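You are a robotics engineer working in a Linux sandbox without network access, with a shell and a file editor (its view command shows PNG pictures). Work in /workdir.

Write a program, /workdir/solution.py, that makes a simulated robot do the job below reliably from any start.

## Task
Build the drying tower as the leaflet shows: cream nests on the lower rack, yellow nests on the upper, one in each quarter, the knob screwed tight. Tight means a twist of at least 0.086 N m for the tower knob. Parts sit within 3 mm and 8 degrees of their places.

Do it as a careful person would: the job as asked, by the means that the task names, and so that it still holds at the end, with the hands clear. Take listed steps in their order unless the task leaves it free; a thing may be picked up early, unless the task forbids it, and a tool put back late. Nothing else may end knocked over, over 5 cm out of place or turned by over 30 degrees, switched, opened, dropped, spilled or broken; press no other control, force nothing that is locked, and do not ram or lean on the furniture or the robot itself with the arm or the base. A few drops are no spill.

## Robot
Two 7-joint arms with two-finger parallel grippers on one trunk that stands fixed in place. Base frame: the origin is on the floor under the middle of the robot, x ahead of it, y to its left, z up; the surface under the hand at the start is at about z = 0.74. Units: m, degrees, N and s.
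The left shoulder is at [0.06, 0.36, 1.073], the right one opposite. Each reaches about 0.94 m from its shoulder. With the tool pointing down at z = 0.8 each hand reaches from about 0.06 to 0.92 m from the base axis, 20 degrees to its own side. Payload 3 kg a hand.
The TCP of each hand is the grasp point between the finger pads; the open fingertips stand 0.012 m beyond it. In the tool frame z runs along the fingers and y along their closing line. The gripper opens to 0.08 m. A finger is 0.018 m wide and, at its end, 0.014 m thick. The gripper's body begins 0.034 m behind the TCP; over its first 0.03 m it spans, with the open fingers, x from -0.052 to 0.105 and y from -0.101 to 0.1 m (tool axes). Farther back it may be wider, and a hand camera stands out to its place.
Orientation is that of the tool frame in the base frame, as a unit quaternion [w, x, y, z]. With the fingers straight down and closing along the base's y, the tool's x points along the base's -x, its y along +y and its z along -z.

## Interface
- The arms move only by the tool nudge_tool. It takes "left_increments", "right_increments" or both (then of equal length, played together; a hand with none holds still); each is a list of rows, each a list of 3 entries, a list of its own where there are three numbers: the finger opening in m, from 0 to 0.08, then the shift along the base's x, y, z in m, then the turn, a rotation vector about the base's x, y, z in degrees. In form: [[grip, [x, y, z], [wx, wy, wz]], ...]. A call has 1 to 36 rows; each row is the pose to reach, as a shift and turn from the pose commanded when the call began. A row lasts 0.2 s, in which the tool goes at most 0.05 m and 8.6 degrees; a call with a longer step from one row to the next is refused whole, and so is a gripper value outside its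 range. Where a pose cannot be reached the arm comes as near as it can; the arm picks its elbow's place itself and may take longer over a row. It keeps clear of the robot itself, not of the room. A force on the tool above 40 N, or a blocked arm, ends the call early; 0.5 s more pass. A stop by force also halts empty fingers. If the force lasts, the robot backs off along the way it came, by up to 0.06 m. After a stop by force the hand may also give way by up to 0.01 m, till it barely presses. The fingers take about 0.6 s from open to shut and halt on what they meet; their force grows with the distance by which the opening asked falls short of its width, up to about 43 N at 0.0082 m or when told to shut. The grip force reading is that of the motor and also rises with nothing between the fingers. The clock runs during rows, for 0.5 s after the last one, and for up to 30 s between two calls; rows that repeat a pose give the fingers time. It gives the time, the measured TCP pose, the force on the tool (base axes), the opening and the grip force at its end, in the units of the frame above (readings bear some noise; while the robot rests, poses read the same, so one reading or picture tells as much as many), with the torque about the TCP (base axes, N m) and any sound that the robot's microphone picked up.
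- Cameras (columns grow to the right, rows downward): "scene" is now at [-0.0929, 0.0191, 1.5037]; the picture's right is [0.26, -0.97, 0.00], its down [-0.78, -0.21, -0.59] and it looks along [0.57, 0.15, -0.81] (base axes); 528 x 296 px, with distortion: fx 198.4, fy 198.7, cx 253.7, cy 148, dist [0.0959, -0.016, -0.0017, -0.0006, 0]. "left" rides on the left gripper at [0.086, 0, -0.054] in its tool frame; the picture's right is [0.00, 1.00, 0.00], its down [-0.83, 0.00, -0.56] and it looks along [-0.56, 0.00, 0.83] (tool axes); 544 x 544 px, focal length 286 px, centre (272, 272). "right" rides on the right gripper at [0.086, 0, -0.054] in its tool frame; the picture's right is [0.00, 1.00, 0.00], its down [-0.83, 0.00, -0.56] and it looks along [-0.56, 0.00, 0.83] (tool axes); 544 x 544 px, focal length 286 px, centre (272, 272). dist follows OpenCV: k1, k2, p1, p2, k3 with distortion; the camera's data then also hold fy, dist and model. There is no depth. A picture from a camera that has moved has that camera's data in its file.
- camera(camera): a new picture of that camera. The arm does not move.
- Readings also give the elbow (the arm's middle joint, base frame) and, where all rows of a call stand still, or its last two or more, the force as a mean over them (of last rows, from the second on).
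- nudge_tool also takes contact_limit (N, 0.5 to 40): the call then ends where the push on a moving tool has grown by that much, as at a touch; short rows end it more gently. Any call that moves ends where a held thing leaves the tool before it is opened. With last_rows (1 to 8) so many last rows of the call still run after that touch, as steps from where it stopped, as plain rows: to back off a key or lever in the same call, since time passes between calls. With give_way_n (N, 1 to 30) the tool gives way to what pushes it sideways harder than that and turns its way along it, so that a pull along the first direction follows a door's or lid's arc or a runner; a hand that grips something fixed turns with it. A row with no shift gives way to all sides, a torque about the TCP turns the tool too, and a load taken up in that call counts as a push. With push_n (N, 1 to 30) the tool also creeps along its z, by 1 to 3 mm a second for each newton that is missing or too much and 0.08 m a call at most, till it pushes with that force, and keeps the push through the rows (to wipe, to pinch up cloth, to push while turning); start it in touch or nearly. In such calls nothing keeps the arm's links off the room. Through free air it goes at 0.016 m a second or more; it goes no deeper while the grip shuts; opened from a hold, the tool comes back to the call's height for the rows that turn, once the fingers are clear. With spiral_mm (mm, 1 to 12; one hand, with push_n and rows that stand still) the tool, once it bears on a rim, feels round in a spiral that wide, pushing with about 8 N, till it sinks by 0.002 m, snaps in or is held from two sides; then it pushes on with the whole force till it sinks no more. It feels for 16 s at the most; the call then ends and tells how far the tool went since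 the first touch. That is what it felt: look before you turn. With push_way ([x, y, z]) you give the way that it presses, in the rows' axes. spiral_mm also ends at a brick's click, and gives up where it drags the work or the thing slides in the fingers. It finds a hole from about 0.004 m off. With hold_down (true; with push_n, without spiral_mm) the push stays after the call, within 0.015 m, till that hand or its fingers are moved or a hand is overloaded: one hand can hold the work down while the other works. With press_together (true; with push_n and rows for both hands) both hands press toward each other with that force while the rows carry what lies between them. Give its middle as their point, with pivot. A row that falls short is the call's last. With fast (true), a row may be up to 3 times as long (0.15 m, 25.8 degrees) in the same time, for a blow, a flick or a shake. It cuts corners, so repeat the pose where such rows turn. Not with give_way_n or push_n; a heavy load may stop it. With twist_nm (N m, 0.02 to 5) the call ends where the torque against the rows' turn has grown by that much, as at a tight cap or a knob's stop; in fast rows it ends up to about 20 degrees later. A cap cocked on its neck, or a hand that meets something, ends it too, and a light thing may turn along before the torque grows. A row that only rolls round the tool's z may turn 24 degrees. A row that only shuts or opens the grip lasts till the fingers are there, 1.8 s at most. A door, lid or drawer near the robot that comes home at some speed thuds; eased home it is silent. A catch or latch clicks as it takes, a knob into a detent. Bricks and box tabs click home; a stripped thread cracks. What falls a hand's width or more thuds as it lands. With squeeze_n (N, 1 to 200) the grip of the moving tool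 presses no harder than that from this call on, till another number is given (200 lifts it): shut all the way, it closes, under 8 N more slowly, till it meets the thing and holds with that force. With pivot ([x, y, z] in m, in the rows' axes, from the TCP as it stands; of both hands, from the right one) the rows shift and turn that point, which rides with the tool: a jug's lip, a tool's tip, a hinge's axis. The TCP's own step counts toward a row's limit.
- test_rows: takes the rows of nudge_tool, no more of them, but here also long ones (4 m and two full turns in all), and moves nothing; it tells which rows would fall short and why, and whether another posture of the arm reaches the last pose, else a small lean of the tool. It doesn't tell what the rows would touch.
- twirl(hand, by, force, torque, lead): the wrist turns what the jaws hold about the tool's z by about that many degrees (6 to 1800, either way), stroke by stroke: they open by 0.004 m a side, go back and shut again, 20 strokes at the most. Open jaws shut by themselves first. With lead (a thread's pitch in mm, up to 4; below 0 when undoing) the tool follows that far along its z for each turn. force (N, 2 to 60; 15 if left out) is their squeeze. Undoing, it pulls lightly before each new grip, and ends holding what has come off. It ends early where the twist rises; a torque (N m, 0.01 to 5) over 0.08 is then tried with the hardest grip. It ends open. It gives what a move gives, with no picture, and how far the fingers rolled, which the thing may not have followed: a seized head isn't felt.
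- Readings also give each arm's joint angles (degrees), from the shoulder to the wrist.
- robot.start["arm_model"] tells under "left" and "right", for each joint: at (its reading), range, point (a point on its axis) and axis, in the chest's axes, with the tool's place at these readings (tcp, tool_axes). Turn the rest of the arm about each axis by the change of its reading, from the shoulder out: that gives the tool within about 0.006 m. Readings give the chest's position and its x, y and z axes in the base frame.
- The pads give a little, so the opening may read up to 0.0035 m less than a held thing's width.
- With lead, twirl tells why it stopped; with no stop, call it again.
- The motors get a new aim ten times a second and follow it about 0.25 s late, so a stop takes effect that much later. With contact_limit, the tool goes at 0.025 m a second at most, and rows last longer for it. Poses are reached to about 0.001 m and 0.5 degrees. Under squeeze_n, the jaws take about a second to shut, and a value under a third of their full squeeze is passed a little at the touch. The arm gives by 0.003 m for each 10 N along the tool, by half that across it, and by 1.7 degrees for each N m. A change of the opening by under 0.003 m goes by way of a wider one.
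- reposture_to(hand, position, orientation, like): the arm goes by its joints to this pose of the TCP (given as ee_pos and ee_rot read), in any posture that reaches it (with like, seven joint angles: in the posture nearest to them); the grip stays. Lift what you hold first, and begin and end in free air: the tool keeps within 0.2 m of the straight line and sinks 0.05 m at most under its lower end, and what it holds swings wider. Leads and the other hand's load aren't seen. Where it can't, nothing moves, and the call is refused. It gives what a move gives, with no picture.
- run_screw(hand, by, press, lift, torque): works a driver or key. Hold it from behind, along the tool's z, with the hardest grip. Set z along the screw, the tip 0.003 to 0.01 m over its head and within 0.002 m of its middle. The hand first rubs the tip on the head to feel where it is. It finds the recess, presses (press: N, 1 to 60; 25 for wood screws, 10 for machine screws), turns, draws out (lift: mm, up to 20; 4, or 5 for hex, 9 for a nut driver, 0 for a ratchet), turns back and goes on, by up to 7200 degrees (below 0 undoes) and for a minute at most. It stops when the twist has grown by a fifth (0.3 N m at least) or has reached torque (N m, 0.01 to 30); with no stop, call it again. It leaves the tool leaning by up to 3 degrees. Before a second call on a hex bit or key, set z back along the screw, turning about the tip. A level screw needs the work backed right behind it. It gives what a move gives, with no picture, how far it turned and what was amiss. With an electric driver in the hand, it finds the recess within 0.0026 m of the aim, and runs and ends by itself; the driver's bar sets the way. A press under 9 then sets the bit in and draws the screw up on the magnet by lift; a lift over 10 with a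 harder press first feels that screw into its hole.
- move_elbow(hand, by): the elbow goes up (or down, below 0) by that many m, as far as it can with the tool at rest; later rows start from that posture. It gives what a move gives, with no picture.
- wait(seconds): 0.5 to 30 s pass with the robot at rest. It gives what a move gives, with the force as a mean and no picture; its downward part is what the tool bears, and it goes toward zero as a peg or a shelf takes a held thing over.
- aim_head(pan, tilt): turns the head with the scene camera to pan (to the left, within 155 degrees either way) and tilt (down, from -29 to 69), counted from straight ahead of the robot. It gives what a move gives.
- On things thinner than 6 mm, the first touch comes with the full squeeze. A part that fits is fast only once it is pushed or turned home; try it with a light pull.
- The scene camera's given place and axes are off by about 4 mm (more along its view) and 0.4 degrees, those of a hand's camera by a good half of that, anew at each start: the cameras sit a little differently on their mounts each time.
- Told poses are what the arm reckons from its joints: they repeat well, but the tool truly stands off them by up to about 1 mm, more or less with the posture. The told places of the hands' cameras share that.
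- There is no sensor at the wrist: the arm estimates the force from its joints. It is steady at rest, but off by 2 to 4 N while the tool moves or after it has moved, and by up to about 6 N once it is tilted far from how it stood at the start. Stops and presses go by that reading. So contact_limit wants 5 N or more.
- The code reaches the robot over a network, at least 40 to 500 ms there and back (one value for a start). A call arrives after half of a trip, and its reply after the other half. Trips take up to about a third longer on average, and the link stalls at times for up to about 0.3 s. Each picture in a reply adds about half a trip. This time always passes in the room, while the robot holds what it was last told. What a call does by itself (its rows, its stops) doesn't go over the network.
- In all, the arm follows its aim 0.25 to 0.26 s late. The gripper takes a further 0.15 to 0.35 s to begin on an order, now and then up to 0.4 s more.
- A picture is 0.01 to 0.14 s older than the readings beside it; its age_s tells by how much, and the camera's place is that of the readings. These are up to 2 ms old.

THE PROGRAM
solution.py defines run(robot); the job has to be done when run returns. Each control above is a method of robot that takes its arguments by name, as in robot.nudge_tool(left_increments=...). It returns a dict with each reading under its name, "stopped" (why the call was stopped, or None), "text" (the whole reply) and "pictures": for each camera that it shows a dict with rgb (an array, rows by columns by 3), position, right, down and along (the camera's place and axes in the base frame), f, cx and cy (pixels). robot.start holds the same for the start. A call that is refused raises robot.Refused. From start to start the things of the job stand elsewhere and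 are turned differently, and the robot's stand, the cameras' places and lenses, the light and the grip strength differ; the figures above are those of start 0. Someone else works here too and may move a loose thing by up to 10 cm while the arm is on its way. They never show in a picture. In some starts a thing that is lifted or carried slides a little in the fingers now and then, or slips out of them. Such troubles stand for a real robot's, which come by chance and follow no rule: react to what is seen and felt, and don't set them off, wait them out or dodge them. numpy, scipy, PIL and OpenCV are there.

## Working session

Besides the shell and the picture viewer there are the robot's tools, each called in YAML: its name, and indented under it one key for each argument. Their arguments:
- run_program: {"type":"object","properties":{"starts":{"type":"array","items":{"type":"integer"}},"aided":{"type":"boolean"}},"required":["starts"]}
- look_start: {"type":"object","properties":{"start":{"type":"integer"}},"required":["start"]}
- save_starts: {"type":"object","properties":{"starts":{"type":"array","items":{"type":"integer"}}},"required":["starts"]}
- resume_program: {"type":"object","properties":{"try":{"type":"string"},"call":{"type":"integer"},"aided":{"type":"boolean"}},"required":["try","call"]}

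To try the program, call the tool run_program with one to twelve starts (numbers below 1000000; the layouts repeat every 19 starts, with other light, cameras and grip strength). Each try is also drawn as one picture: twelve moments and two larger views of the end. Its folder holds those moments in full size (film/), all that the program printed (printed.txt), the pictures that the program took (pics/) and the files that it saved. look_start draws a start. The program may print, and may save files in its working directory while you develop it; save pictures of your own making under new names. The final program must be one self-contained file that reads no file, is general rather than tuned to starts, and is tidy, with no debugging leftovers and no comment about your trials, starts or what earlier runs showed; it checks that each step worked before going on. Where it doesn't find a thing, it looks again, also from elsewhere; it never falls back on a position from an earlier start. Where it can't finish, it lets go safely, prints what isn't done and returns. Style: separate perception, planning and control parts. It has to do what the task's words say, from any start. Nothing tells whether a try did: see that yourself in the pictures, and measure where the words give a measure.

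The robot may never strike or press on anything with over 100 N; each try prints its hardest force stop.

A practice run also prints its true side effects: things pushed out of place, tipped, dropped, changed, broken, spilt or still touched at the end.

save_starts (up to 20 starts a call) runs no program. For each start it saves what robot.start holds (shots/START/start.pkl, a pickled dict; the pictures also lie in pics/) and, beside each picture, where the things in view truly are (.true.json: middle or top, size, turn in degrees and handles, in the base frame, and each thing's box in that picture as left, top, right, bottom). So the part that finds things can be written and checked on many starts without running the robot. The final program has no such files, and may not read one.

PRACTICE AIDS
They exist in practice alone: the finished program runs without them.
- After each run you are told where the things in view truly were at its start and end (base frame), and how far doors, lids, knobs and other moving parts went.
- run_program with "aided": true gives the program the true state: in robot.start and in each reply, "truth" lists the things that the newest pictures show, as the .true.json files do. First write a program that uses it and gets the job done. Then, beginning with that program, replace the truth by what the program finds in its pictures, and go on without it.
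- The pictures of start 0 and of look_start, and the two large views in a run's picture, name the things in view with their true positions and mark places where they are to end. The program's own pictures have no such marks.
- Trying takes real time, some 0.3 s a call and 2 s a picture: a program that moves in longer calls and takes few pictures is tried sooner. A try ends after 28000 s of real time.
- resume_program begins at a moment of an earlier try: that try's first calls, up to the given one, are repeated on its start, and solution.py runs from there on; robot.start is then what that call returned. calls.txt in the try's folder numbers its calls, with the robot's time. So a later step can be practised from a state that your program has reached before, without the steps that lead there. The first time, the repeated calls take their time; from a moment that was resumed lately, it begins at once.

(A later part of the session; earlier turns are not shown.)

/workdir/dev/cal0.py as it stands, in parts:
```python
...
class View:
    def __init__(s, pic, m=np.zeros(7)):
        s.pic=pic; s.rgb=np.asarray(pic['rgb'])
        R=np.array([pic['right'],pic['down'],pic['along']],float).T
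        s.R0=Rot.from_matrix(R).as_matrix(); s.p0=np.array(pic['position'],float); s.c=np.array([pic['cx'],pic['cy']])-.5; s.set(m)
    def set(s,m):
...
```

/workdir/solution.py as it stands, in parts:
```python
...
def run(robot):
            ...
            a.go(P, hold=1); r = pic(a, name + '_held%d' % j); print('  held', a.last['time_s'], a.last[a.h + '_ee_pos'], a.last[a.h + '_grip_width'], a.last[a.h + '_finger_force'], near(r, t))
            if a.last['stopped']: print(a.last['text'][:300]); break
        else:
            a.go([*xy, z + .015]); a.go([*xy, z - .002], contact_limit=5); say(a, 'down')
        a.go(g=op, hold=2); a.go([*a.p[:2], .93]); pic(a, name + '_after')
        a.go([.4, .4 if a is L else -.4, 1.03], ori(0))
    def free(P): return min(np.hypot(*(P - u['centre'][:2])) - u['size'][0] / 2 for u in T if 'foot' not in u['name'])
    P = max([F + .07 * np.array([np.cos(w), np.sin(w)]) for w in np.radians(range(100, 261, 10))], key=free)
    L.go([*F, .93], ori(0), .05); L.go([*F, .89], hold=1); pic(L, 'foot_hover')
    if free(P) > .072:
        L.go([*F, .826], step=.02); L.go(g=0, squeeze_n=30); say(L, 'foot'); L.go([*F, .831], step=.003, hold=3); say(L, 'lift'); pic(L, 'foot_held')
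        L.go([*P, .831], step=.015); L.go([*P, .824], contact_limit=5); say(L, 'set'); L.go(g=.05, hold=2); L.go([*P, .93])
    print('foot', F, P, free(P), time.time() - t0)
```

View /tmp/m1.png

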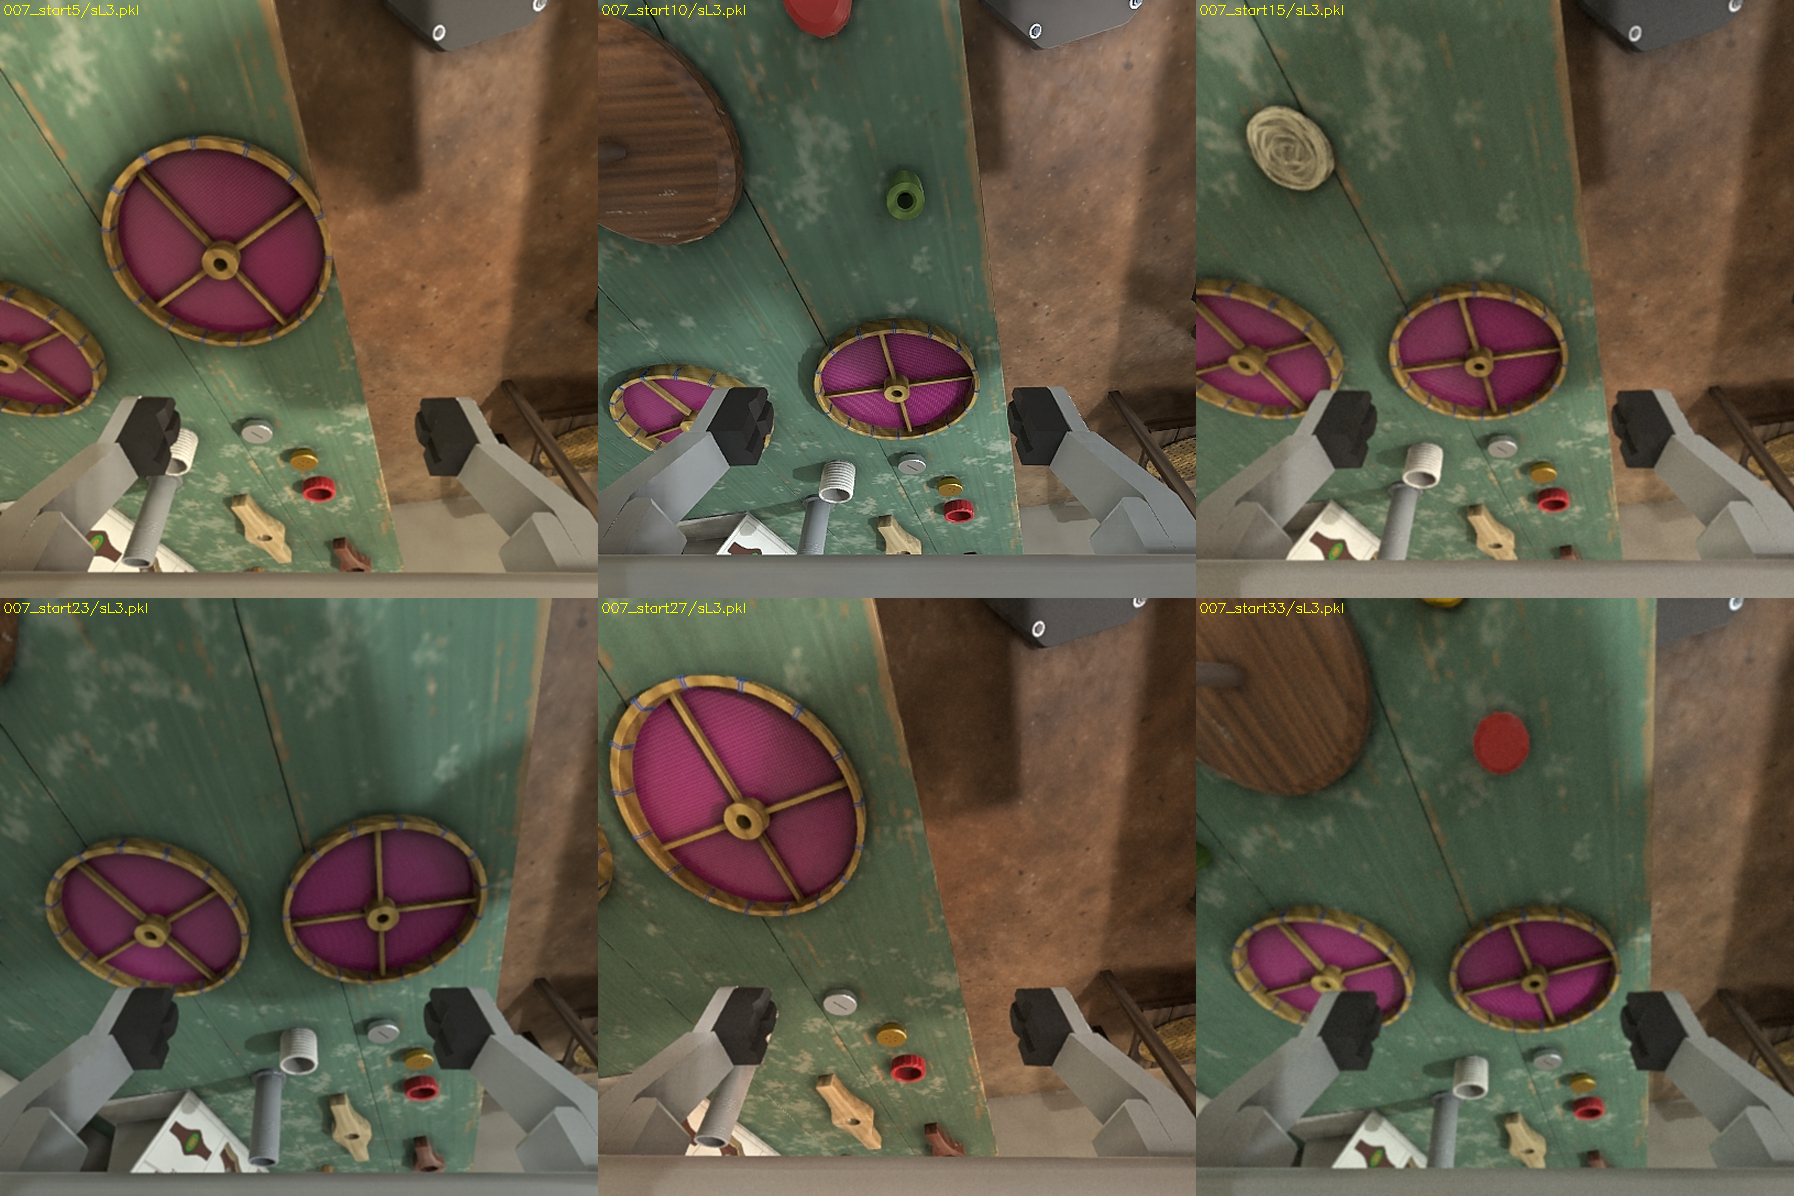

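```bash
mkdir -p /workdir/src; cd /workdir; cat > src/0_head.py <<'E'
"""Builds the drying tower: foot, rack, four cream nests, spacer, rack, four yellow nests, knob.

The file has five parts: the kit, perception, planning, control and the job itself.
Lengths are in metres and angles in degrees, in the robot's base frame unless noted.
"""
from dataclasses import dataclass, field, replace
from itertools import combinations, product

import cv2
import numpy as np
from scipy.optimize import least_squares
from scipy.spatial.transform import Rotation

# ======================================================================================
# The kit
# ======================================================================================

TABLE = 0.74
UP = np.array([0.0, 0.0, 1.0])


@dataclass(frozen=True)
class Kind:
    """A sort of part: how it looks and how it is gripped."""
    name: str
    count: int
    body: tuple       # stacked cylinders as (radius, bottom, top) over the part's underside
    grip_z: float     # height of the TCP over the underside
    width: float      # between the shut fingers
    opening: float    # of the fingers on their way down
    squeeze: float    # N

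    @property
    def radius(self):
        return max(r for r, _, _ in self.body)

    @property
    def height(self):
        return max(top for _, _, top in self.body)


FOOT = Kind('foot', 1, ((0.070, 0.0, 0.018), (0.066, 0.0, 0.021), (0.062, 0.0, 0.024)),
            0.086, 0.010, 0.050, 35)
RACK = Kind('rack', 2, ((0.090, 0.0, 0.020),), 0.020, 0.027, 0.050, 25)
CREAM = Kind('cream nest', 4, ((0.0255, 0.0, 0.013), (0.023, 0.0, 0.016)), 0.0165, 0.050, 0.068, 3.5)
YELLOW = replace(CREAM, name='yellow nest')
SPACER = Kind('spacer', 1, ((0.013, 0.0, 0.034),), 0.033, 0.025, 0.046, 15)
KNOB = Kind('knob', 1, ((0.010, 0.0, 0.016), (0.017, 0.016, 0.031), (0.014, 0.016, 0.034)),
            0.026, 0.0335, 0.054, 15)
KINDS = (FOOT, RACK, CREAM, YELLOW, SPACER, KNOB)
NESTS = (CREAM, YELLOW)

ROD_RADIUS, ROD_TOP = 0.005, 0.111
RACK_INSIDE, RACK_FLOOR, HUB_RADIUS = 0.083, 0.004, 0.014
SPOKE_HALF_WIDTH, SPOKE_TOP = 0.002, 0.010
NEST_CIRCLE = 0.0525          # the leaflet has the nests this far out, midway between two spokes


@dataclass(eq=False)
class Part:
    """A part with the place of its underside's middle and its orientation."""
    kind: Kind
    pos: np.ndarray
    rot: Rotation = field(default_factory=Rotation.identity)

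    @property
    def xy(self):
        return self.pos[:2]

    @property
    def yaw(self):
        return yaw_of(self.rot.apply([1, 0, 0]))

    @property
    def tilt(self):
        return np.degrees(np.arccos(np.clip(self.rot.apply(UP)[2], -1, 1)))


def turn(yaw):
    return Rotation.from_euler('z', yaw, degrees=True)


def heading(yaw):
    return np.array([np.cos(np.radians(yaw)), np.sin(np.radians(yaw))])


def yaw_of(vector):
    return np.degrees(np.arctan2(vector[1], vector[0]))


def wrap(angle, period=360):
    return (angle + period / 2) % period - period / 2


def apart(a, b):
    """Level distance between points, or arrays of them."""
    return np.linalg.norm(np.asarray(a)[..., :2] - np.asarray(b)[..., :2], axis=-1)


def at_height(xy, z):
    return np.array([xy[0], xy[1], z])


E
cat > src/1_perception.py <<'E'
# ======================================================================================
# Perception
# ======================================================================================

def ramp(value, zero, one):
    return np.clip((value - zero) / (one - zero), 0, 1)


# How much a pixel looks like each part, from log(red/green) and log(blue/green) counted from
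# the table's paint. A rack is known by its mesh.
COLOURS = {
    FOOT: lambda r, b: ramp(r, 0.17, 0.37) * ramp(r, 0.85, 0.70) * ramp(b, -0.55, -0.35) * ramp(b, 0.30, 0.18),
    RACK: lambda r, b: ramp(b, 0.02, 0.32) * ramp(r, 0.40, 0.55) * ramp(r - b, 0.90, 0.70),
    CREAM: lambda r, b: ramp(r, 0.12, 0.21) * ramp(r, 0.42, 0.30) * ramp(b, -0.26, -0.14) * ramp(b, 0.20, 0.10),
    YELLOW: lambda r, b: ramp(b, -0.45, -0.95) * ramp(r, 0.15, 0.30),
    SPACER: lambda r, b: ramp(b, -0.12, -0.32) * ramp(r, 0.28, 0.10),
    KNOB: lambda r, b: ramp(r, 0.55, 0.85) * ramp(r - b, 0.60, 0.85) * ramp(b, -0.40, -0.20),
    'table': lambda r, b: ramp(r, 0.20, 0.12) * ramp(r, -0.25, -0.15) * ramp(np.abs(b), 0.22, 0.14),
}


@dataclass
class Lens:
    """What is learnt about one hand camera: its shift and turn on the mount, and its colour cast."""
    mount: np.ndarray = field(default_factory=lambda: np.zeros(6))
    paint: np.ndarray = field(default_factory=lambda: np.zeros(2))


class View:
    """One picture of a hand camera, with its geometry."""

    def __init__(self, picture, lens, tcp, opening):
        self.lens, self.tcp = lens, tcp
        self.focal = float(picture['f'])
        self.centre = np.array([picture['cx'], picture['cy']]) - 0.5
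        self.told_origin = np.array(picture['position'], float)
        axes = np.array([picture['right'], picture['down'], picture['along']], float).T
        self.told_axes = Rotation.from_matrix(axes).as_matrix()
        rgb = np.asarray(picture['rgb'], np.float32)[..., :3]
        self.light = np.log(rgb.sum(2) + 12)
        logs = np.log(cv2.GaussianBlur(rgb, (0, 0), 0.9) + 3)
        self.chroma = logs[..., [0, 2]] - logs[..., [1]]
        rows, columns = np.indices(self.light.shape)
        down, side = (rows - self.centre[1]) / self.focal, np.abs(columns - self.centre[0]) / self.focal
        between_fingers = side < (opening / 2 - 0.004) / 0.108
        self.clear = (down < 0.22) | (between_fingers & (down < 0.70))
        self.shades = {}
        self.set_mount(lens.mount)

    def set_mount(self, mount, sway=np.zeros(6)):
        """Places the camera; sway is a shift and turn of the whole hand from its told pose."""
        lean = Rotation.from_rotvec(sway[3:]).as_matrix()
        self.axes = lean @ self.told_axes @ Rotation.from_rotvec(mount[3:]).as_matrix()
        self.origin = self.tcp + sway[:3] + lean @ (self.told_origin + self.told_axes @ mount[:3] - self.tcp)

    def shade(self, colour):
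        if colour not in self.shades:
            red, blue = np.moveaxis(self.chroma - self.lens.paint, 2, 0)
            self.shades[colour] = COLOURS[colour](red, blue).astype(np.float32)
        return self.shades[colour]

    def project(self, points):
        local = (points - self.origin) @ self.axes
        return local[..., :2] / np.maximum(local[..., 2:], 1e-3) * self.focal + self.centre

    def rays(self, pixels):
        flat = (pixels - self.centre) / self.focal
        return np.concatenate([flat, np.ones_like(flat[..., :1])], -1) @ self.axes.T

    def on_table(self, pixels):
        rays = self.rays(pixels)
        return self.origin + rays * (TABLE - self.origin[2]) / rays[..., 2:]

    def sample(self, image, points):
        """The image's values at a grid of points in space; zero outside the picture."""
        pixels = self.project(points).astype(np.float32)
        return cv2.remap(image.astype(np.float32), pixels[..., 0], pixels[..., 1], cv2.INTER_LINEAR)


def level_grid(corner, size, cell, z):
    """Points of a level grid, indexed [x, y]."""
    x, y = np.meshgrid(*(c + np.arange(0, s, cell) for c, s in zip(corner, size)), indexing='ij')
    return np.dstack([x, y, np.full_like(x, z)])


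def disc(radius):
    return cv2.getStructuringElement(cv2.MORPH_ELLIPSE, (2 * round(radius) + 1,) * 2)


# ---- Camera calibration from the table's own pattern ----

def measure_paint(views):
    chroma = np.concatenate([view.chroma[view.clear][::7] for view in views])
    return np.median(chroma[(chroma[:, 0] < 0) & (np.abs(chroma[:, 1] + 0.25) < 0.3)], axis=0)


def table_matches(views):
    """Pixels that show the same speck of the table top, for each pair of views."""
    corner, cell = views[0].tcp[:2] - 0.3, 0.001
    grid = level_grid(corner, (0.6, 0.6), cell, TABLE)
    plans = []
    for view in views:
        light = view.sample(view.light, grid)
        specks = cv2.GaussianBlur(light, (0, 0), 1.2) - cv2.GaussianBlur(light, (0, 0), 6)
        bare = (view.sample(view.shade('table') * view.clear, grid) > 0.5).astype(np.uint8)
        bare = cv2.erode(cv2.morphologyEx(bare, cv2.MORPH_CLOSE, disc(6)), disc(14))
        plans.append((np.clip(128 + 600 * specks, 0, 255).astype(np.uint8), bare))
    matches = []
    for i, j in combinations(range(len(views)), 2):
        (first, bare_first), (second, bare_second) = plans[i], plans[j]
        start = cv2.goodFeaturesToTrack(first, 60, 0.01, 12, mask=bare_first & bare_second, blockSize=9)
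        if start is None:
            continue
        there, found, _ = cv2.calcOpticalFlowPyrLK(first, second, start, None, maxLevel=2)
        back, returned, _ = cv2.calcOpticalFlowPyrLK(second, first, there, None, maxLevel=2)
        good = (found & returned).ravel().astype(bool) & (apart(back, start).ravel() < 0.3)
        spots = [np.c_[corner + p[good, 0, ::-1] * cell, np.full(good.sum(), TABLE)] for p in (start, there)]
        matches.append((i, j, views[i].project(spots[0]), views[j].project(spots[1])))
    return matches


def calibrate(views):
    """Sets the lens that these views share. Returns the median miss of the matches, in pixels."""
    lens = views[0].lens
    lens.paint = measure_paint(views)
    stand = [next(k for k, other in enumerate(views) if np.linalg.norm(other.tcp - view.tcp) < 0.01)
             for view in views]
    spread = np.r_[[0.004] * 3, [0.006] * 3, np.tile([0.0006] * 3 + [0.003] * 3, max(stand) + 1)]
    errors = np.zeros(len(spread))

    def misses(errors):
        values = (errors * spread).reshape(-1, 6)
        for view, k in zip(views, stand):
            view.set_mount(values[0], values[1 + k])
        return np.concatenate([(views[j].project(views[i].on_table(a)) - b).ravel() for i, j, a, b in matches])

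    def residuals(errors):
        scaled = misses(errors) / tolerance
        return np.r_[0.4 * np.sign(scaled) * np.sqrt(np.log1p(scaled ** 2)), errors]

    for view in views:
        view.shades.clear()
    for tolerance in (2.0, 0.5, 0.3):
        matches = table_matches(views)
        if sum(len(match[2]) for match in matches) < 40:
            return np.inf
        errors = least_squares(residuals, errors, max_nfev=20).x
        miss = np.median(np.abs(misses(errors)))
    lens.mount = (errors * spread)[:6]
    for view in views:
        view.set_mount(lens.mount)
    return miss


# ---- Parts: their outlines along the camera's rays, and fitting these to a picture ----

def crossings(part, view, rays):
    """A function that gives where the rays cross a given height, in the part's own frame."""
    axes = part.rot.as_matrix()
    origin, rays = (view.origin - part.pos) @ axes, rays @ axes
    slope = rays[:, :2] / np.where(np.abs(rays[:, 2:]) < 1e-6, 1e-6, rays[:, 2:])
    return lambda z: origin[:2] + slope * (z - origin[2])


def off_cylinder(cross, radius, bottom, top):
    """By how much each ray misses a cylinder; negative where it hits."""
    a, run = cross(bottom), cross(top) - cross(bottom)
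    along = np.clip(-(a * run).sum(1) / ((run * run).sum(1) + 1e-12), 0, 1)
    return np.hypot(*(a + along[:, None] * run).T) - radius


def off_body(part, view, rays):
    cross = crossings(part, view, rays)
    return np.min([off_cylinder(cross, *cylinder) for cylinder in part.kind.body], axis=0)


def off_colour(part, view, rays):
    """By how much each ray misses what is seen of the part in its own colour."""
    if part.kind is not RACK:
        return off_body(part, view, rays)
    cross = crossings(part, view, rays)
    low, high = cross(RACK_FLOOR), cross(SPOKE_TOP)
    off_spokes = np.maximum(np.minimum(low, high), -np.maximum(low, high)).min(1) - SPOKE_HALF_WIDTH
    return np.max([np.hypot(*low.T) - RACK_INSIDE, np.hypot(*cross(RACK.height).T) - RACK_INSIDE,
                   -off_cylinder(cross, HUB_RADIUS, RACK_FLOOR, RACK.height), -off_spokes], axis=0)


@dataclass
class Patch:
    """The usable pixels round a part."""
    rays: np.ndarray
    colour: np.ndarray
    table: np.ndarray
    seen: float       # share of the part that is in the picture and not hidden


def patch_round(part, view, covers):
    reach = part.kind.radius + 0.015
    box = part.rot.apply(list(product((-reach, reach), (-reach, reach), (0, part.kind.height)))) + part.pos
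    corners = np.clip(view.project(box), -300, 850)
    low, high = corners.min(0).astype(int), corners.max(0).astype(int) + 1
    step = max(1, int(np.sqrt(np.prod(high - low) / 15000)))
    pixels = np.mgrid[low[0]:high[0]:step, low[1]:high[1]:step].reshape(2, -1).T
    rays = view.rays(pixels)
    inside = np.clip(pixels, 0, np.array(view.clear.shape[::-1]) - 1)
    index = inside[:, 1], inside[:, 0]
    usable = (inside == pixels).all(1) & view.clear[index]
    for cover in covers:
        usable &= off_body(cover, view, rays) > 0.003
    if part.kind is FOOT:
        usable &= off_cylinder(crossings(part, view, rays), ROD_RADIUS, FOOT.height, ROD_TOP) > 0.003
    body = off_body(part, view, rays) < 0
    return Patch(rays[usable], view.shade(part.kind)[index][usable], view.shade('table')[index][usable],
                 (body & usable).sum() / max(body.sum(), 1))


@dataclass
class Sighting:
    part: Part
    match: float      # 1 where the colour fills the outline and ends at it
    seen: float
    on_table: float   # share of table top round the outline
    distance: float

    @property
    def good(self):
        return self.match > 0.72 and self.seen > 0.3


def level_moves(kind):
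    """The ways that a standing part can be off: rows of a shift and a rotation vector."""
    return np.diag([0.01, 0.01, 0, 0, 0, 0.15])[[0, 1, 5] if kind is RACK else [0, 1]]


def moved(part, change):
    return Part(part.kind, part.pos + change[:3], Rotation.from_rotvec(change[3:]) * part.rot)


def fit(part, view, covers=(), moves=None):
    """Moves a guess till its outline fits the picture. Covers are parts that may hide it."""
    moves = level_moves(part.kind) if moves is None else moves
    guess, amounts = part, np.zeros(len(moves))
    distance = np.linalg.norm(part.pos - view.origin)
    pixel = distance / view.focal
    for blur in (0.003, 0.0015, max(0.0005, pixel)):
        patch = patch_round(part, view, covers)
        near = np.flatnonzero(np.abs(off_colour(part, view, patch.rays)) < 4 * blur)
        if len(near) < 30:
            return Sighting(part, 0, 0, 0, distance)
        near = near[::len(near) // 3000 + 1]

        def residuals(amounts):
            off = off_colour(moved(guess, amounts @ moves), view, patch.rays[near])
            return np.r_[0.5 - 0.5 * np.tanh(off / blur) - patch.colour[near], 0.5 * amounts]

        amounts = least_squares(residuals, amounts, loss='soft_l1', f_scale=0.3, xtol=1e-3, max_nfev=15).x
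        part = moved(guess, amounts @ moves)
    off, edge = off_colour(part, view, patch.rays), max(0.001, pixel)
    outline = off_body(part, view, patch.rays)
    match = share(patch.colour, (off < -edge) & (off > -0.008)) - share(patch.colour, (off > edge) & (off < 0.004 + edge))
    return Sighting(part, match, patch.seen, share(patch.table, (outline > 0.003) & (outline < 0.012)), distance)


def share(values, where):
    return values[where].mean() if where.any() else 0.0


def spoke_yaw(view, pos):
    """The direction of a rack's spokes, within a quarter turn."""
    angles, radii = np.meshgrid(np.radians(np.arange(360)), np.arange(0.022, 0.07, 0.002))
    ring = pos + np.dstack([radii * np.cos(angles), radii * np.sin(angles), np.full_like(radii, 0.007)])
    gaps = view.sample((1 - view.shade(RACK)) * view.clear, ring).reshape(-1, 90).sum(0)
    return int(np.argmax(sum(np.roll(gaps, k) for k in range(-3, 4))))


def detect(kind, view, corner, size, covers=()):
    """All sightings of such parts standing on the table within a rectangle."""
    cell = 0.0025
    grid = level_grid(corner, size, cell, TABLE + kind.height / 2)
    colour = view.sample(view.shade(kind) * view.clear, grid)
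    inner, outer = disc(kind.radius / cell), disc(kind.radius / cell * 1.4)
    within, whole = (cv2.filter2D(colour, -1, kernel.astype(np.float32), borderType=cv2.BORDER_CONSTANT)
                     for kernel in (inner, outer))
    score = within / inner.sum() - (whole - within) / (outer.sum() - inner.sum())
    sightings = []
    for _ in range(kind.count + 3):
        peak = np.unravel_index(np.argmax(score), score.shape)
        if score[peak] < 0.3:
            break
        score[apart(grid, grid[peak]) < 1.5 * kind.radius + 0.005] = 0
        pos = at_height(grid[peak], TABLE)
        sighting = fit(Part(kind, pos, turn(spoke_yaw(view, pos) if kind is RACK else 0)), view, covers)
        if sighting.good and sighting.on_table > 0.3:
            sightings.append(sighting)
    return sightings


E
cat > dev/t_perc.py <<'E'
import sys,pickle,time,numpy as np
exec(open('src/0_head.py').read()+open('src/1_perception.py').read())
KN={'foot':FOOT,'rack':RACK,'cream':CREAM,'yellow':YELLOW,'spacer':SPACER,'knob':KNOB}
def load(f,lenses):
    p=pickle.load(open(f,'rb')); r=p['reading']
    h=min(('left','right'),key=lambda h:np.linalg.norm(np.array(r[h+'_ee_pos'])-p['position']))
    v=View(p,lenses[h],np.array(r[h+'_ee_pos']),r[h+'_grip_width']); v.truth=p.get('truth'); v.hand=h; v.reading=r; v.rgb=p['rgb']; return v
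def kind_of(n):
    for k,w in((CREAM,'cream st'),(YELLOW,'yellow st'),(SPACER,'bamboo spacer'),(KNOB,'tower knob'),(FOOT,'tower foot'),(RACK,'pink mesh')):
        if w in n: return k
if __name__=='__main__':
    cal={}
    for s in (5,10,15,23,27,33):
        L={'left':Lens(),'right':Lens()}
        for h in 'LR':
            V=[load(f'runs/007_start{s}/s{h}{k}.pkl',L) for k in (2,3,4,5,0,1)]
            t=time.time(); m=calibrate(V); print(s,h,'miss %.2f'%m,(V[0].lens.mount*1000).round(1),V[0].lens.paint.round(2),'%.1fs'%(time.time()-t))
        cal[s]={h:(l.mount,l.paint) for h,l in L.items()}
        for n,k in KN.items():
            out=[]
            for w in('hover','down','after'):
                try: v=load(f'runs/007_start{s}/{n}_{w}.pkl',L)
                except FileNotFoundError: continue
                T=[t for t in v.truth if kind_of(t['name']) is k]
                if not T: continue
                T=min(T,key=lambda t:apart(t['centre'],v.tcp)); t=time.time()
                S=detect(k,v,v.tcp[:2]-.15,(.3,.3))
                if not S: out.append(w+' NONE'); continue
                b=min(S,key=lambda x:apart(x.part.pos,T['centre']))
                Rz=turn(yaw_of(v.origin-v.tcp)).inv()
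                out.append(f"{w} {(Rz.apply(at_height(b.part.xy-T['centre'][:2],0))[:2]*1000).round(1)} m{b.match:.2f} s{b.seen:.2f}"+(f" y{wrap(b.part.yaw-T['yaw'],90):.1f}" if k is RACK else ''))
            print('   ',n,v.hand[0],' | '.join(out))
    pickle.dump(cal,open('dev/cal007.pkl','wb'))
E
python3 dev/t_perc.py
```

```text
5 L miss 0.10 [ 0.3 -3.1 -1.6  1.7 -0.7 -0.2] [-0.14 -0.31] 1.1s
5 R miss 0.09 [ 2.2 -1.1  0.7  0.8 -0.1 -0.5] [-0.2  -0.26] 1.1s
    foot l hover [ 0.7 -0.2] m0.95 s0.93
    rack l hover [ 1.1 -0.8] m0.94 s0.94 y-0.0 | down [ 1.6 -1.4] m0.90 s0.65 y-0.1 | after [-0.3 -0.2] m0.91 s1.00 y-0.0
    cream r hover [-1.6 -0.6] m0.98 s1.00 | down [-2.8 -1. ] m0.92 s0.99 | after [-0.1 -0.8] m0.98 s1.00
    yellow r hover [-0.6 -0.2] m0.99 s1.00 | down [-1.3 -0.1] m0.94 s0.99 | after [-1.1 -0. ] m0.99 s1.00
    spacer l hover [-0.1  0.1] m0.97 s1.00 | down [-0.3  0.4] m0.99 s1.00 | after [ 0.7 -0.3] m0.98 s1.00
    knob l hover [ 0.4 -0. ] m0.99 s1.00 | down [ 0.7 -0.2] m0.94 s1.00 | after [0.5 0.2] m0.97 s1.00
10 L miss 0.07 [ 2.1  0.3 -1.7  2.4  1.   1.7] [-0.23 -0.19] 1.1s
10 R miss 0.08 [ 1.4  0.2 -5.4 -0.2 -1.9 -1.3] [-0.17 -0.23] 1.1s
    foot l hover [0.2 1. ] m0.98 s0.92
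    rack l hover [-0.6  0.2] m0.91 s0.94 y0.0 | down [ 0.7 -0.8] m0.92 s0.67 y0.1 | after [-0.7 -0.3] m0.92 s1.00 y-0.0
    cream r hover [-2. -0.] m0.97 s1.00 | down [-2.3  0.2] m0.96 s1.00 | after [-1.4  0.8] m0.97 s1.00
    yellow r hover [-2.3 -1.6] m0.99 s1.00
    spacer l hover [-0.7  0.6] m0.98 s1.00 | down [-0.7  0.8] m0.98 s1.00 | after [-1.4 -0.1] m0.97 s1.00
    knob l hover [1.6 0.1] m0.95 s1.00 | down [1.8 0.3] m0.88 s0.99 | after [-0.3  0.4] m0.97 s1.00
15 L miss 0.17 [ 0.4 -0.7 -1.8  0.3  0.2 -0.1] [-0.16 -0.27] 1.2s
15 R miss 0.07 [-0.4 -0.6  3.4 -1.8  1.6  1.2] [-0.16 -0.24] 1.0s
    foot l hover [ 0.6 -0.2] m0.97 s0.92
    rack l hover [ 1.1 -0.3] m0.92 s0.95 y-0.3 | down [ 1.9 -0.9] m0.93 s0.67 y-0.5 | after [ 1.2 -0.5] m0.92 s1.00 y0.3
    cream l hover [ 0.8 -0.2] m0.94 s1.00 | down [ 0.4 -0.1] m0.87 s1.00 | after [ 0.7 -1.1] m0.90 s1.00
    yellow r hover [-2.4  1.3] m0.97 s1.00 | down [-3.2  1.3] m0.88 s1.00 | after [-2.5  0.9] m0.97 s1.00
    spacer r hover [-0.4 -1.5] m0.99 s1.00 | down [-0.5 -1.4] m0.99 s1.00 | after [-0.8 -0.9] m0.98 s1.00
    knob r hover [-0.6 -0.5] m0.97 s1.00 | down [-0.4 -0.6] m0.98 s1.00 | after [-1.6 -1.1] m0.95 s1.00
23 L miss 0.07 [-0.8  0.8  3.3 -1.9  1.6  0.2] [-0.23 -0.21] 1.1s
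23 R miss 0.08 [-1.4  1.8 -3.4 -2.5  1.9  1.5] [-0.22 -0.22] 1.1s
    foot l hover [ 0.1 -0.4] m0.97 s0.92
    rack l hover [ 0.  -0.8] m0.94 s0.94 y-0.2 | down [ 0.4 -1.4] m0.94 s0.64 y0.3 | after [-0.5 -0.5] m0.92 s1.00 y0.0
    cream r hover [-2.5  0.8] m0.94 s1.00 | down [-2.5  1. ] m0.94 s1.00 | after [-2.1  0.5] m0.93 s1.00
    yellow r hover [-2.1  0.6] m0.96 s1.00 | down [-2.9  0.3] m0.91 s1.00 | after [-1.8  1.7] m0.95 s1.00
    spacer l hover [-0.1  0.1] m0.98 s1.00 | down [-0.2  0.7] m0.99 s1.00 | after [-0.7 -0. ] m0.98 s1.00
    knob l hover [0.4 0.3] m0.99 s1.00 | down [0.1 0.8] m0.97 s1.00 | after [-0.4  0.1] m0.98 s1.00
27 L miss 0.10 [ 1.6 -1.3 -1.5 -2.  -2.  -1.6] [-0.11 -0.31] 1.1s
27 R miss 0.11 [ 0.9  0.2  1.4  2.5 -0.7  0.9] [-0.14 -0.3 ] 1.1s
    foot l hover [ 0.1 -0.1] m0.96 s0.93
    rack l hover [ 0.8 -0.5] m0.95 s0.95 y-0.1 | down [ 1.2 -0.5] m0.93 s0.67 y-0.6 | after [0.3 0.4] m0.92 s1.00 y-0.3
    cream r hover [-1.  -0.5] m0.83 s1.00 | down [-1.2 -0. ] m0.87 s1.00 | after [-0.3 -1. ] m0.84 s1.00
    yellow r hover [-0.2 -0.7] m0.98 s1.00 | down [-0.6 -0.6] m0.94 s1.00 | after [-0.6 -0.5] m0.97 s1.00
    spacer r hover [-0.1 -0.3] m0.96 s1.00 | down [ 0.1 -0.4] m0.87 s1.00 | after [-0.9 -1. ] m0.95 s1.00
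    knob r hover [ 0.3 -1.2] m0.92 s1.00 | down [ 0.4 -1.1] m0.85 s1.00 | after [-0.2 -0.6] m0.97 s1.00
33 L miss 0.14 [-2.3 -0.8  0.2  2.9  2.2 -1.9] [-0.22 -0.25] 1.1s
33 R miss 0.09 [ 0.1  0.3  1.8 -1.2  0.3 -3.3] [-0.18 -0.25] 1.0s
    foot l hover [ 0.5 -1. ] m0.96 s0.92
    rack l hover [ 0.5 -0.3] m0.96 s0.60 y0.0
    cream r hover [-1.1 -0.2] m0.99 s1.00
    yellow r hover [-1.3  0.1] m0.98 s1.00 | down [-2.2 -0. ] m0.94 s1.00 | after [-1.1  0.9] m0.97 s1.00
    spacer r 
    knob l hover [ 1.3 -0.2] m0.99 s1.00 | down [ 1.5 -0.4] m0.86 s1.00 | after [-0.1  0.7] m0.99 s1.00
```

```bash
cd /workdir; cat > dev/t_shape.py <<'E'
exec(open('dev/t_perc.py').read().split("if __name__")[0])
cal=pickle.load(open('dev/cal007.pkl','rb'))
def data(names,k):
    D=[]
    for s in cal:
        L={h:Lens(*cal[s][h]) for h in cal[s]}
        for n in names:
            for w in('hover','down','after'):
                try: v=load(f'runs/007_start{s}/{n}_{w}.pkl',L)
                except FileNotFoundError: continue
                T=[t for t in v.truth if kind_of(t['name']) is KN[n]]
                if not T: continue
                T=min(T,key=lambda t:apart(t['centre'],v.tcp))
                p=Part(KN[n],at_height(T['centre'],TABLE),turn(T['yaw']))
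                pa=patch_round(p,v,()); near=np.flatnonzero(np.abs(off_colour(p,v,pa.rays))<.005); near=near[::len(near)//1500+1]
                D.append((v,p,pa.rays[near],pa.colour[near],w))
    return D
def run(names,body,x0):
    D=data(names,None); n=len(x0)
    def r(x):
        out=[]
        for i,(v,p,rays,c,w) in enumerate(D):
            q=Part(replace(p.kind,body=body(x[:n]/1000)),p.pos+np.r_[x[n+2*i:n+2*i+2]/1000,0],p.rot)
            out.append((.5-.5*np.tanh(off_body(q,v,rays)/.0007)-c)*.1)
        return np.concatenate(out+[x[n:]/.7])
    x=least_squares(r,np.r_[x0,np.zeros(2*len(D))],max_nfev=15).x
    print(names,np.round(body(x[:n]),1).tolist(),'rms',np.sqrt(np.mean(r(x)**2))*10)
    return D
D=run(['cream'],lambda x:((x[0],x[1],x[2]),(x[3],0*x[0],x[4])),[25.5,2,13,22,16])
D+=run(['yellow'],lambda x:((x[0],x[1],x[2]),(x[3],0*x[0],x[4])),[25.5,2,13,22,16])
run(['cream','yellow'],lambda x:((x[0],x[1],x[2]),),[25.5,2,15])
D+=run(['spacer'],lambda x:((x[0],x[1],x[2]),),[13,0,34])
D+=run(['knob'],lambda x:((x[0],0*x[0],x[1]),(x[2],x[1],x[3]),(x[4],x[1],x[5])),[10,16,17,31,14,34])
D+=run(['foot'],lambda x:((x[0],x[1],x[2]),(x[3],x[1],x[4])),[70,0,18,62,24])
ims=[]
for v,p,rays,c,w in D:
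    if w!='down' and p.kind is not FOOT: continue
    u=v.project(p.pos+[0,0,p.kind.height/2]).astype(int); h=120
    px=np.mgrid[0:544,0:544][::-1].reshape(2,-1).T
    o=off_body(p,v,v.rays(px)).reshape(544,544)<0
    im=np.ascontiguousarray(v.rgb[...,::-1]); cv2.drawContours(im,cv2.findContours(o.astype(np.uint8),0,1)[0],-1,(255,0,0),1)
    ims.append(im[u[1]-h:u[1]+h,u[0]-h:u[0]+h])
ims=ims[:28]+[ims[0]*0]*max(0,28-len(ims))
cv2.imwrite('/tmp/m1.png',np.vstack([np.hstack(ims[i:i+7]) for i in range(0,28,7)]))
E
python3 dev/t_shape.py
```

```text
['cream'] [[25.9, 4.2, 13.8], [23.4, 0.0, 15.8]] rms 0.250710729002124
['yellow'] [[25.3, 4.4, 13.5], [23.1, 0.0, 15.4]] rms 0.21459235918782915
['cream', 'yellow'] [[25.4, 3.2, 14.1]] rms 0.2413719586875879
['spacer'] [[12.7, 0.6, 33.9]] rms 0.1771508916140195
['knob'] [[10.4, 0.0, 17.3], [16.8, 17.3, 29.4], [12.6, 17.3, 33.7]] rms 0.20379380036747022
['foot'] [[70.4, 5.7, 14.8], [-2271.5, 5.7, 3160.7]] rms 0.12861018426082918
```

View /tmp/m1.png

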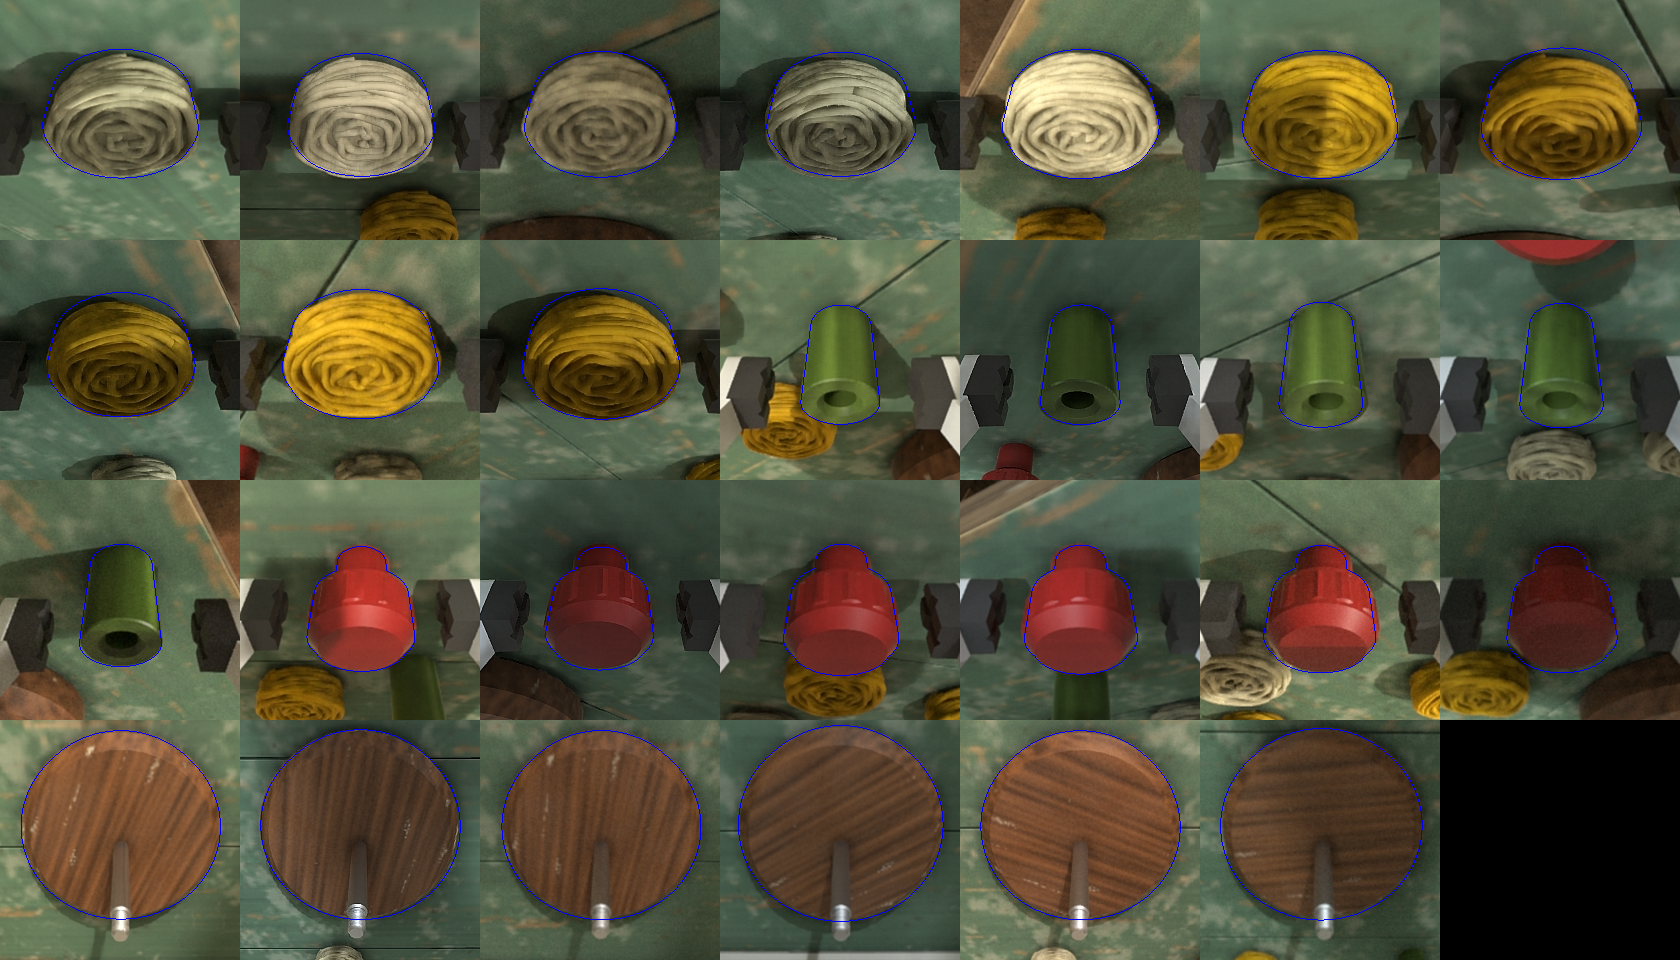

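```bash
cd /workdir; cat > dev/t_shape2.py <<'E'
exec(open('dev/t_perc.py').read().split("if __name__")[0])
cal=pickle.load(open('dev/cal007.pkl','rb'))
def data(k,files):
    D=[]
    for s in cal:
        L={h:Lens(*cal[s][h]) for h in cal[s]}
        for f in files:
            try: v=load(f'runs/007_start{s}/{f}.pkl',L)
            except FileNotFoundError: continue
            T=[t for t in v.truth if kind_of(t['name']) is k]
            if not T: continue
            T=min(T,key=lambda t:apart(t['centre'],v.tcp))
            p=Part(k,at_height(T['centre'],TABLE),turn(T['yaw']))
            pa=patch_round(p,v,()); near=np.flatnonzero(np.abs(off_colour(p,v,pa.rays))<.004); near=near[::len(near)//1500+1]
            if pa.seen>.55 and apart(p.pos,v.origin)<.3: D.append((v,p,pa.rays[near],pa.colour[near]))
    return D
D=data(FOOT,['foot_hover']+[f's{h}{k}' for h in 'LR' for k in range(6)]+[f'{n}_after' for n in KN])
def r(x):
    out=[]
    for i,(v,p,rays,c) in enumerate(D):
        q=Part(replace(p.kind,body=tuple(map(tuple,np.array(((x[0],x[1],x[2]),(62,0,24)))/1000))),p.pos+np.r_[x[3+2*i:5+2*i]/1000,0],p.rot)
        out.append((.5-.5*np.tanh(off_body(q,v,rays)/.001)-c)*.1)
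    return np.concatenate(out+[x[3:]/.8])
print(len(D),least_squares(r,np.r_[70,2,17,np.zeros(2*len(D))],max_nfev=10,loss='soft_l1',f_scale=.5).x[:3])
D=data(RACK,['rack_hover','rack_down','rack_after'])
def r(x):
    global RACK_INSIDE,RACK_FLOOR,HUB_RADIUS,SPOKE_HALF_WIDTH,SPOKE_TOP
    RACK_INSIDE,RACK_FLOOR,HUB_RADIUS,SPOKE_HALF_WIDTH,SPOKE_TOP=x[:5]/1000
    out=[]
    for i,(v,p,rays,c) in enumerate(D):
        q=Part(p.kind,p.pos+np.r_[x[5+3*i:7+3*i]/1000,0],turn(x[7+3*i])*p.rot)
        out.append((.5-.5*np.tanh(off_colour(q,v,rays)/.0007)-c)*.1)
    return np.concatenate(out+[x[5:]/.7])
x=least_squares(r,np.r_[83,4,14,2,10,np.zeros(3*len(D))],max_nfev=10).x;print(len(D),x[:5],x[5:].reshape(-1,3).round(1).tolist())
r(x)
ims=[]
for v,p,rays,c in D[:6]:
    px=np.mgrid[0:544,0:544][::-1].reshape(2,-1).T
    o=off_colour(fit(p,v).part,v,v.rays(px)).reshape(544,544)<0
    im=np.ascontiguousarray(v.rgb[...,::-1]); cv2.drawContours(im,cv2.findContours(o.astype(np.uint8),1,1)[0],-1,(255,255,0),1); ims.append(im)
cv2.imwrite('/tmp/m1.png',np.vstack([np.hstack(ims[i:i+3]) for i in (0,3)]))
E
python3 dev/t_shape2.py
```

```text
29 [70.12664306  2.83507421 15.53789304]
16 [84.22672118  4.5115057  14.63641397  2.53943676 10.5326876 ] [[0.0, 0.1, -0.0], [-0.1, 0.1, -0.0], [0.1, -0.0, 0.0], [0.1, -0.1, 0.0], [0.1, -0.1, 0.0], [0.1, -0.1, 0.0], [-0.0, 0.1, -0.0], [-0.1, 0.1, -0.0], [-0.0, 0.1, -0.0], [0.1, 0.0, -0.0], [0.1, 0.0, -0.0], [0.1, -0.1, -0.0], [-0.0, 0.0, -0.0], [-0.0, 0.1, -0.0], [0.0, -0.1, 0.0], [-0.1, 0.1, -0.0]]
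```

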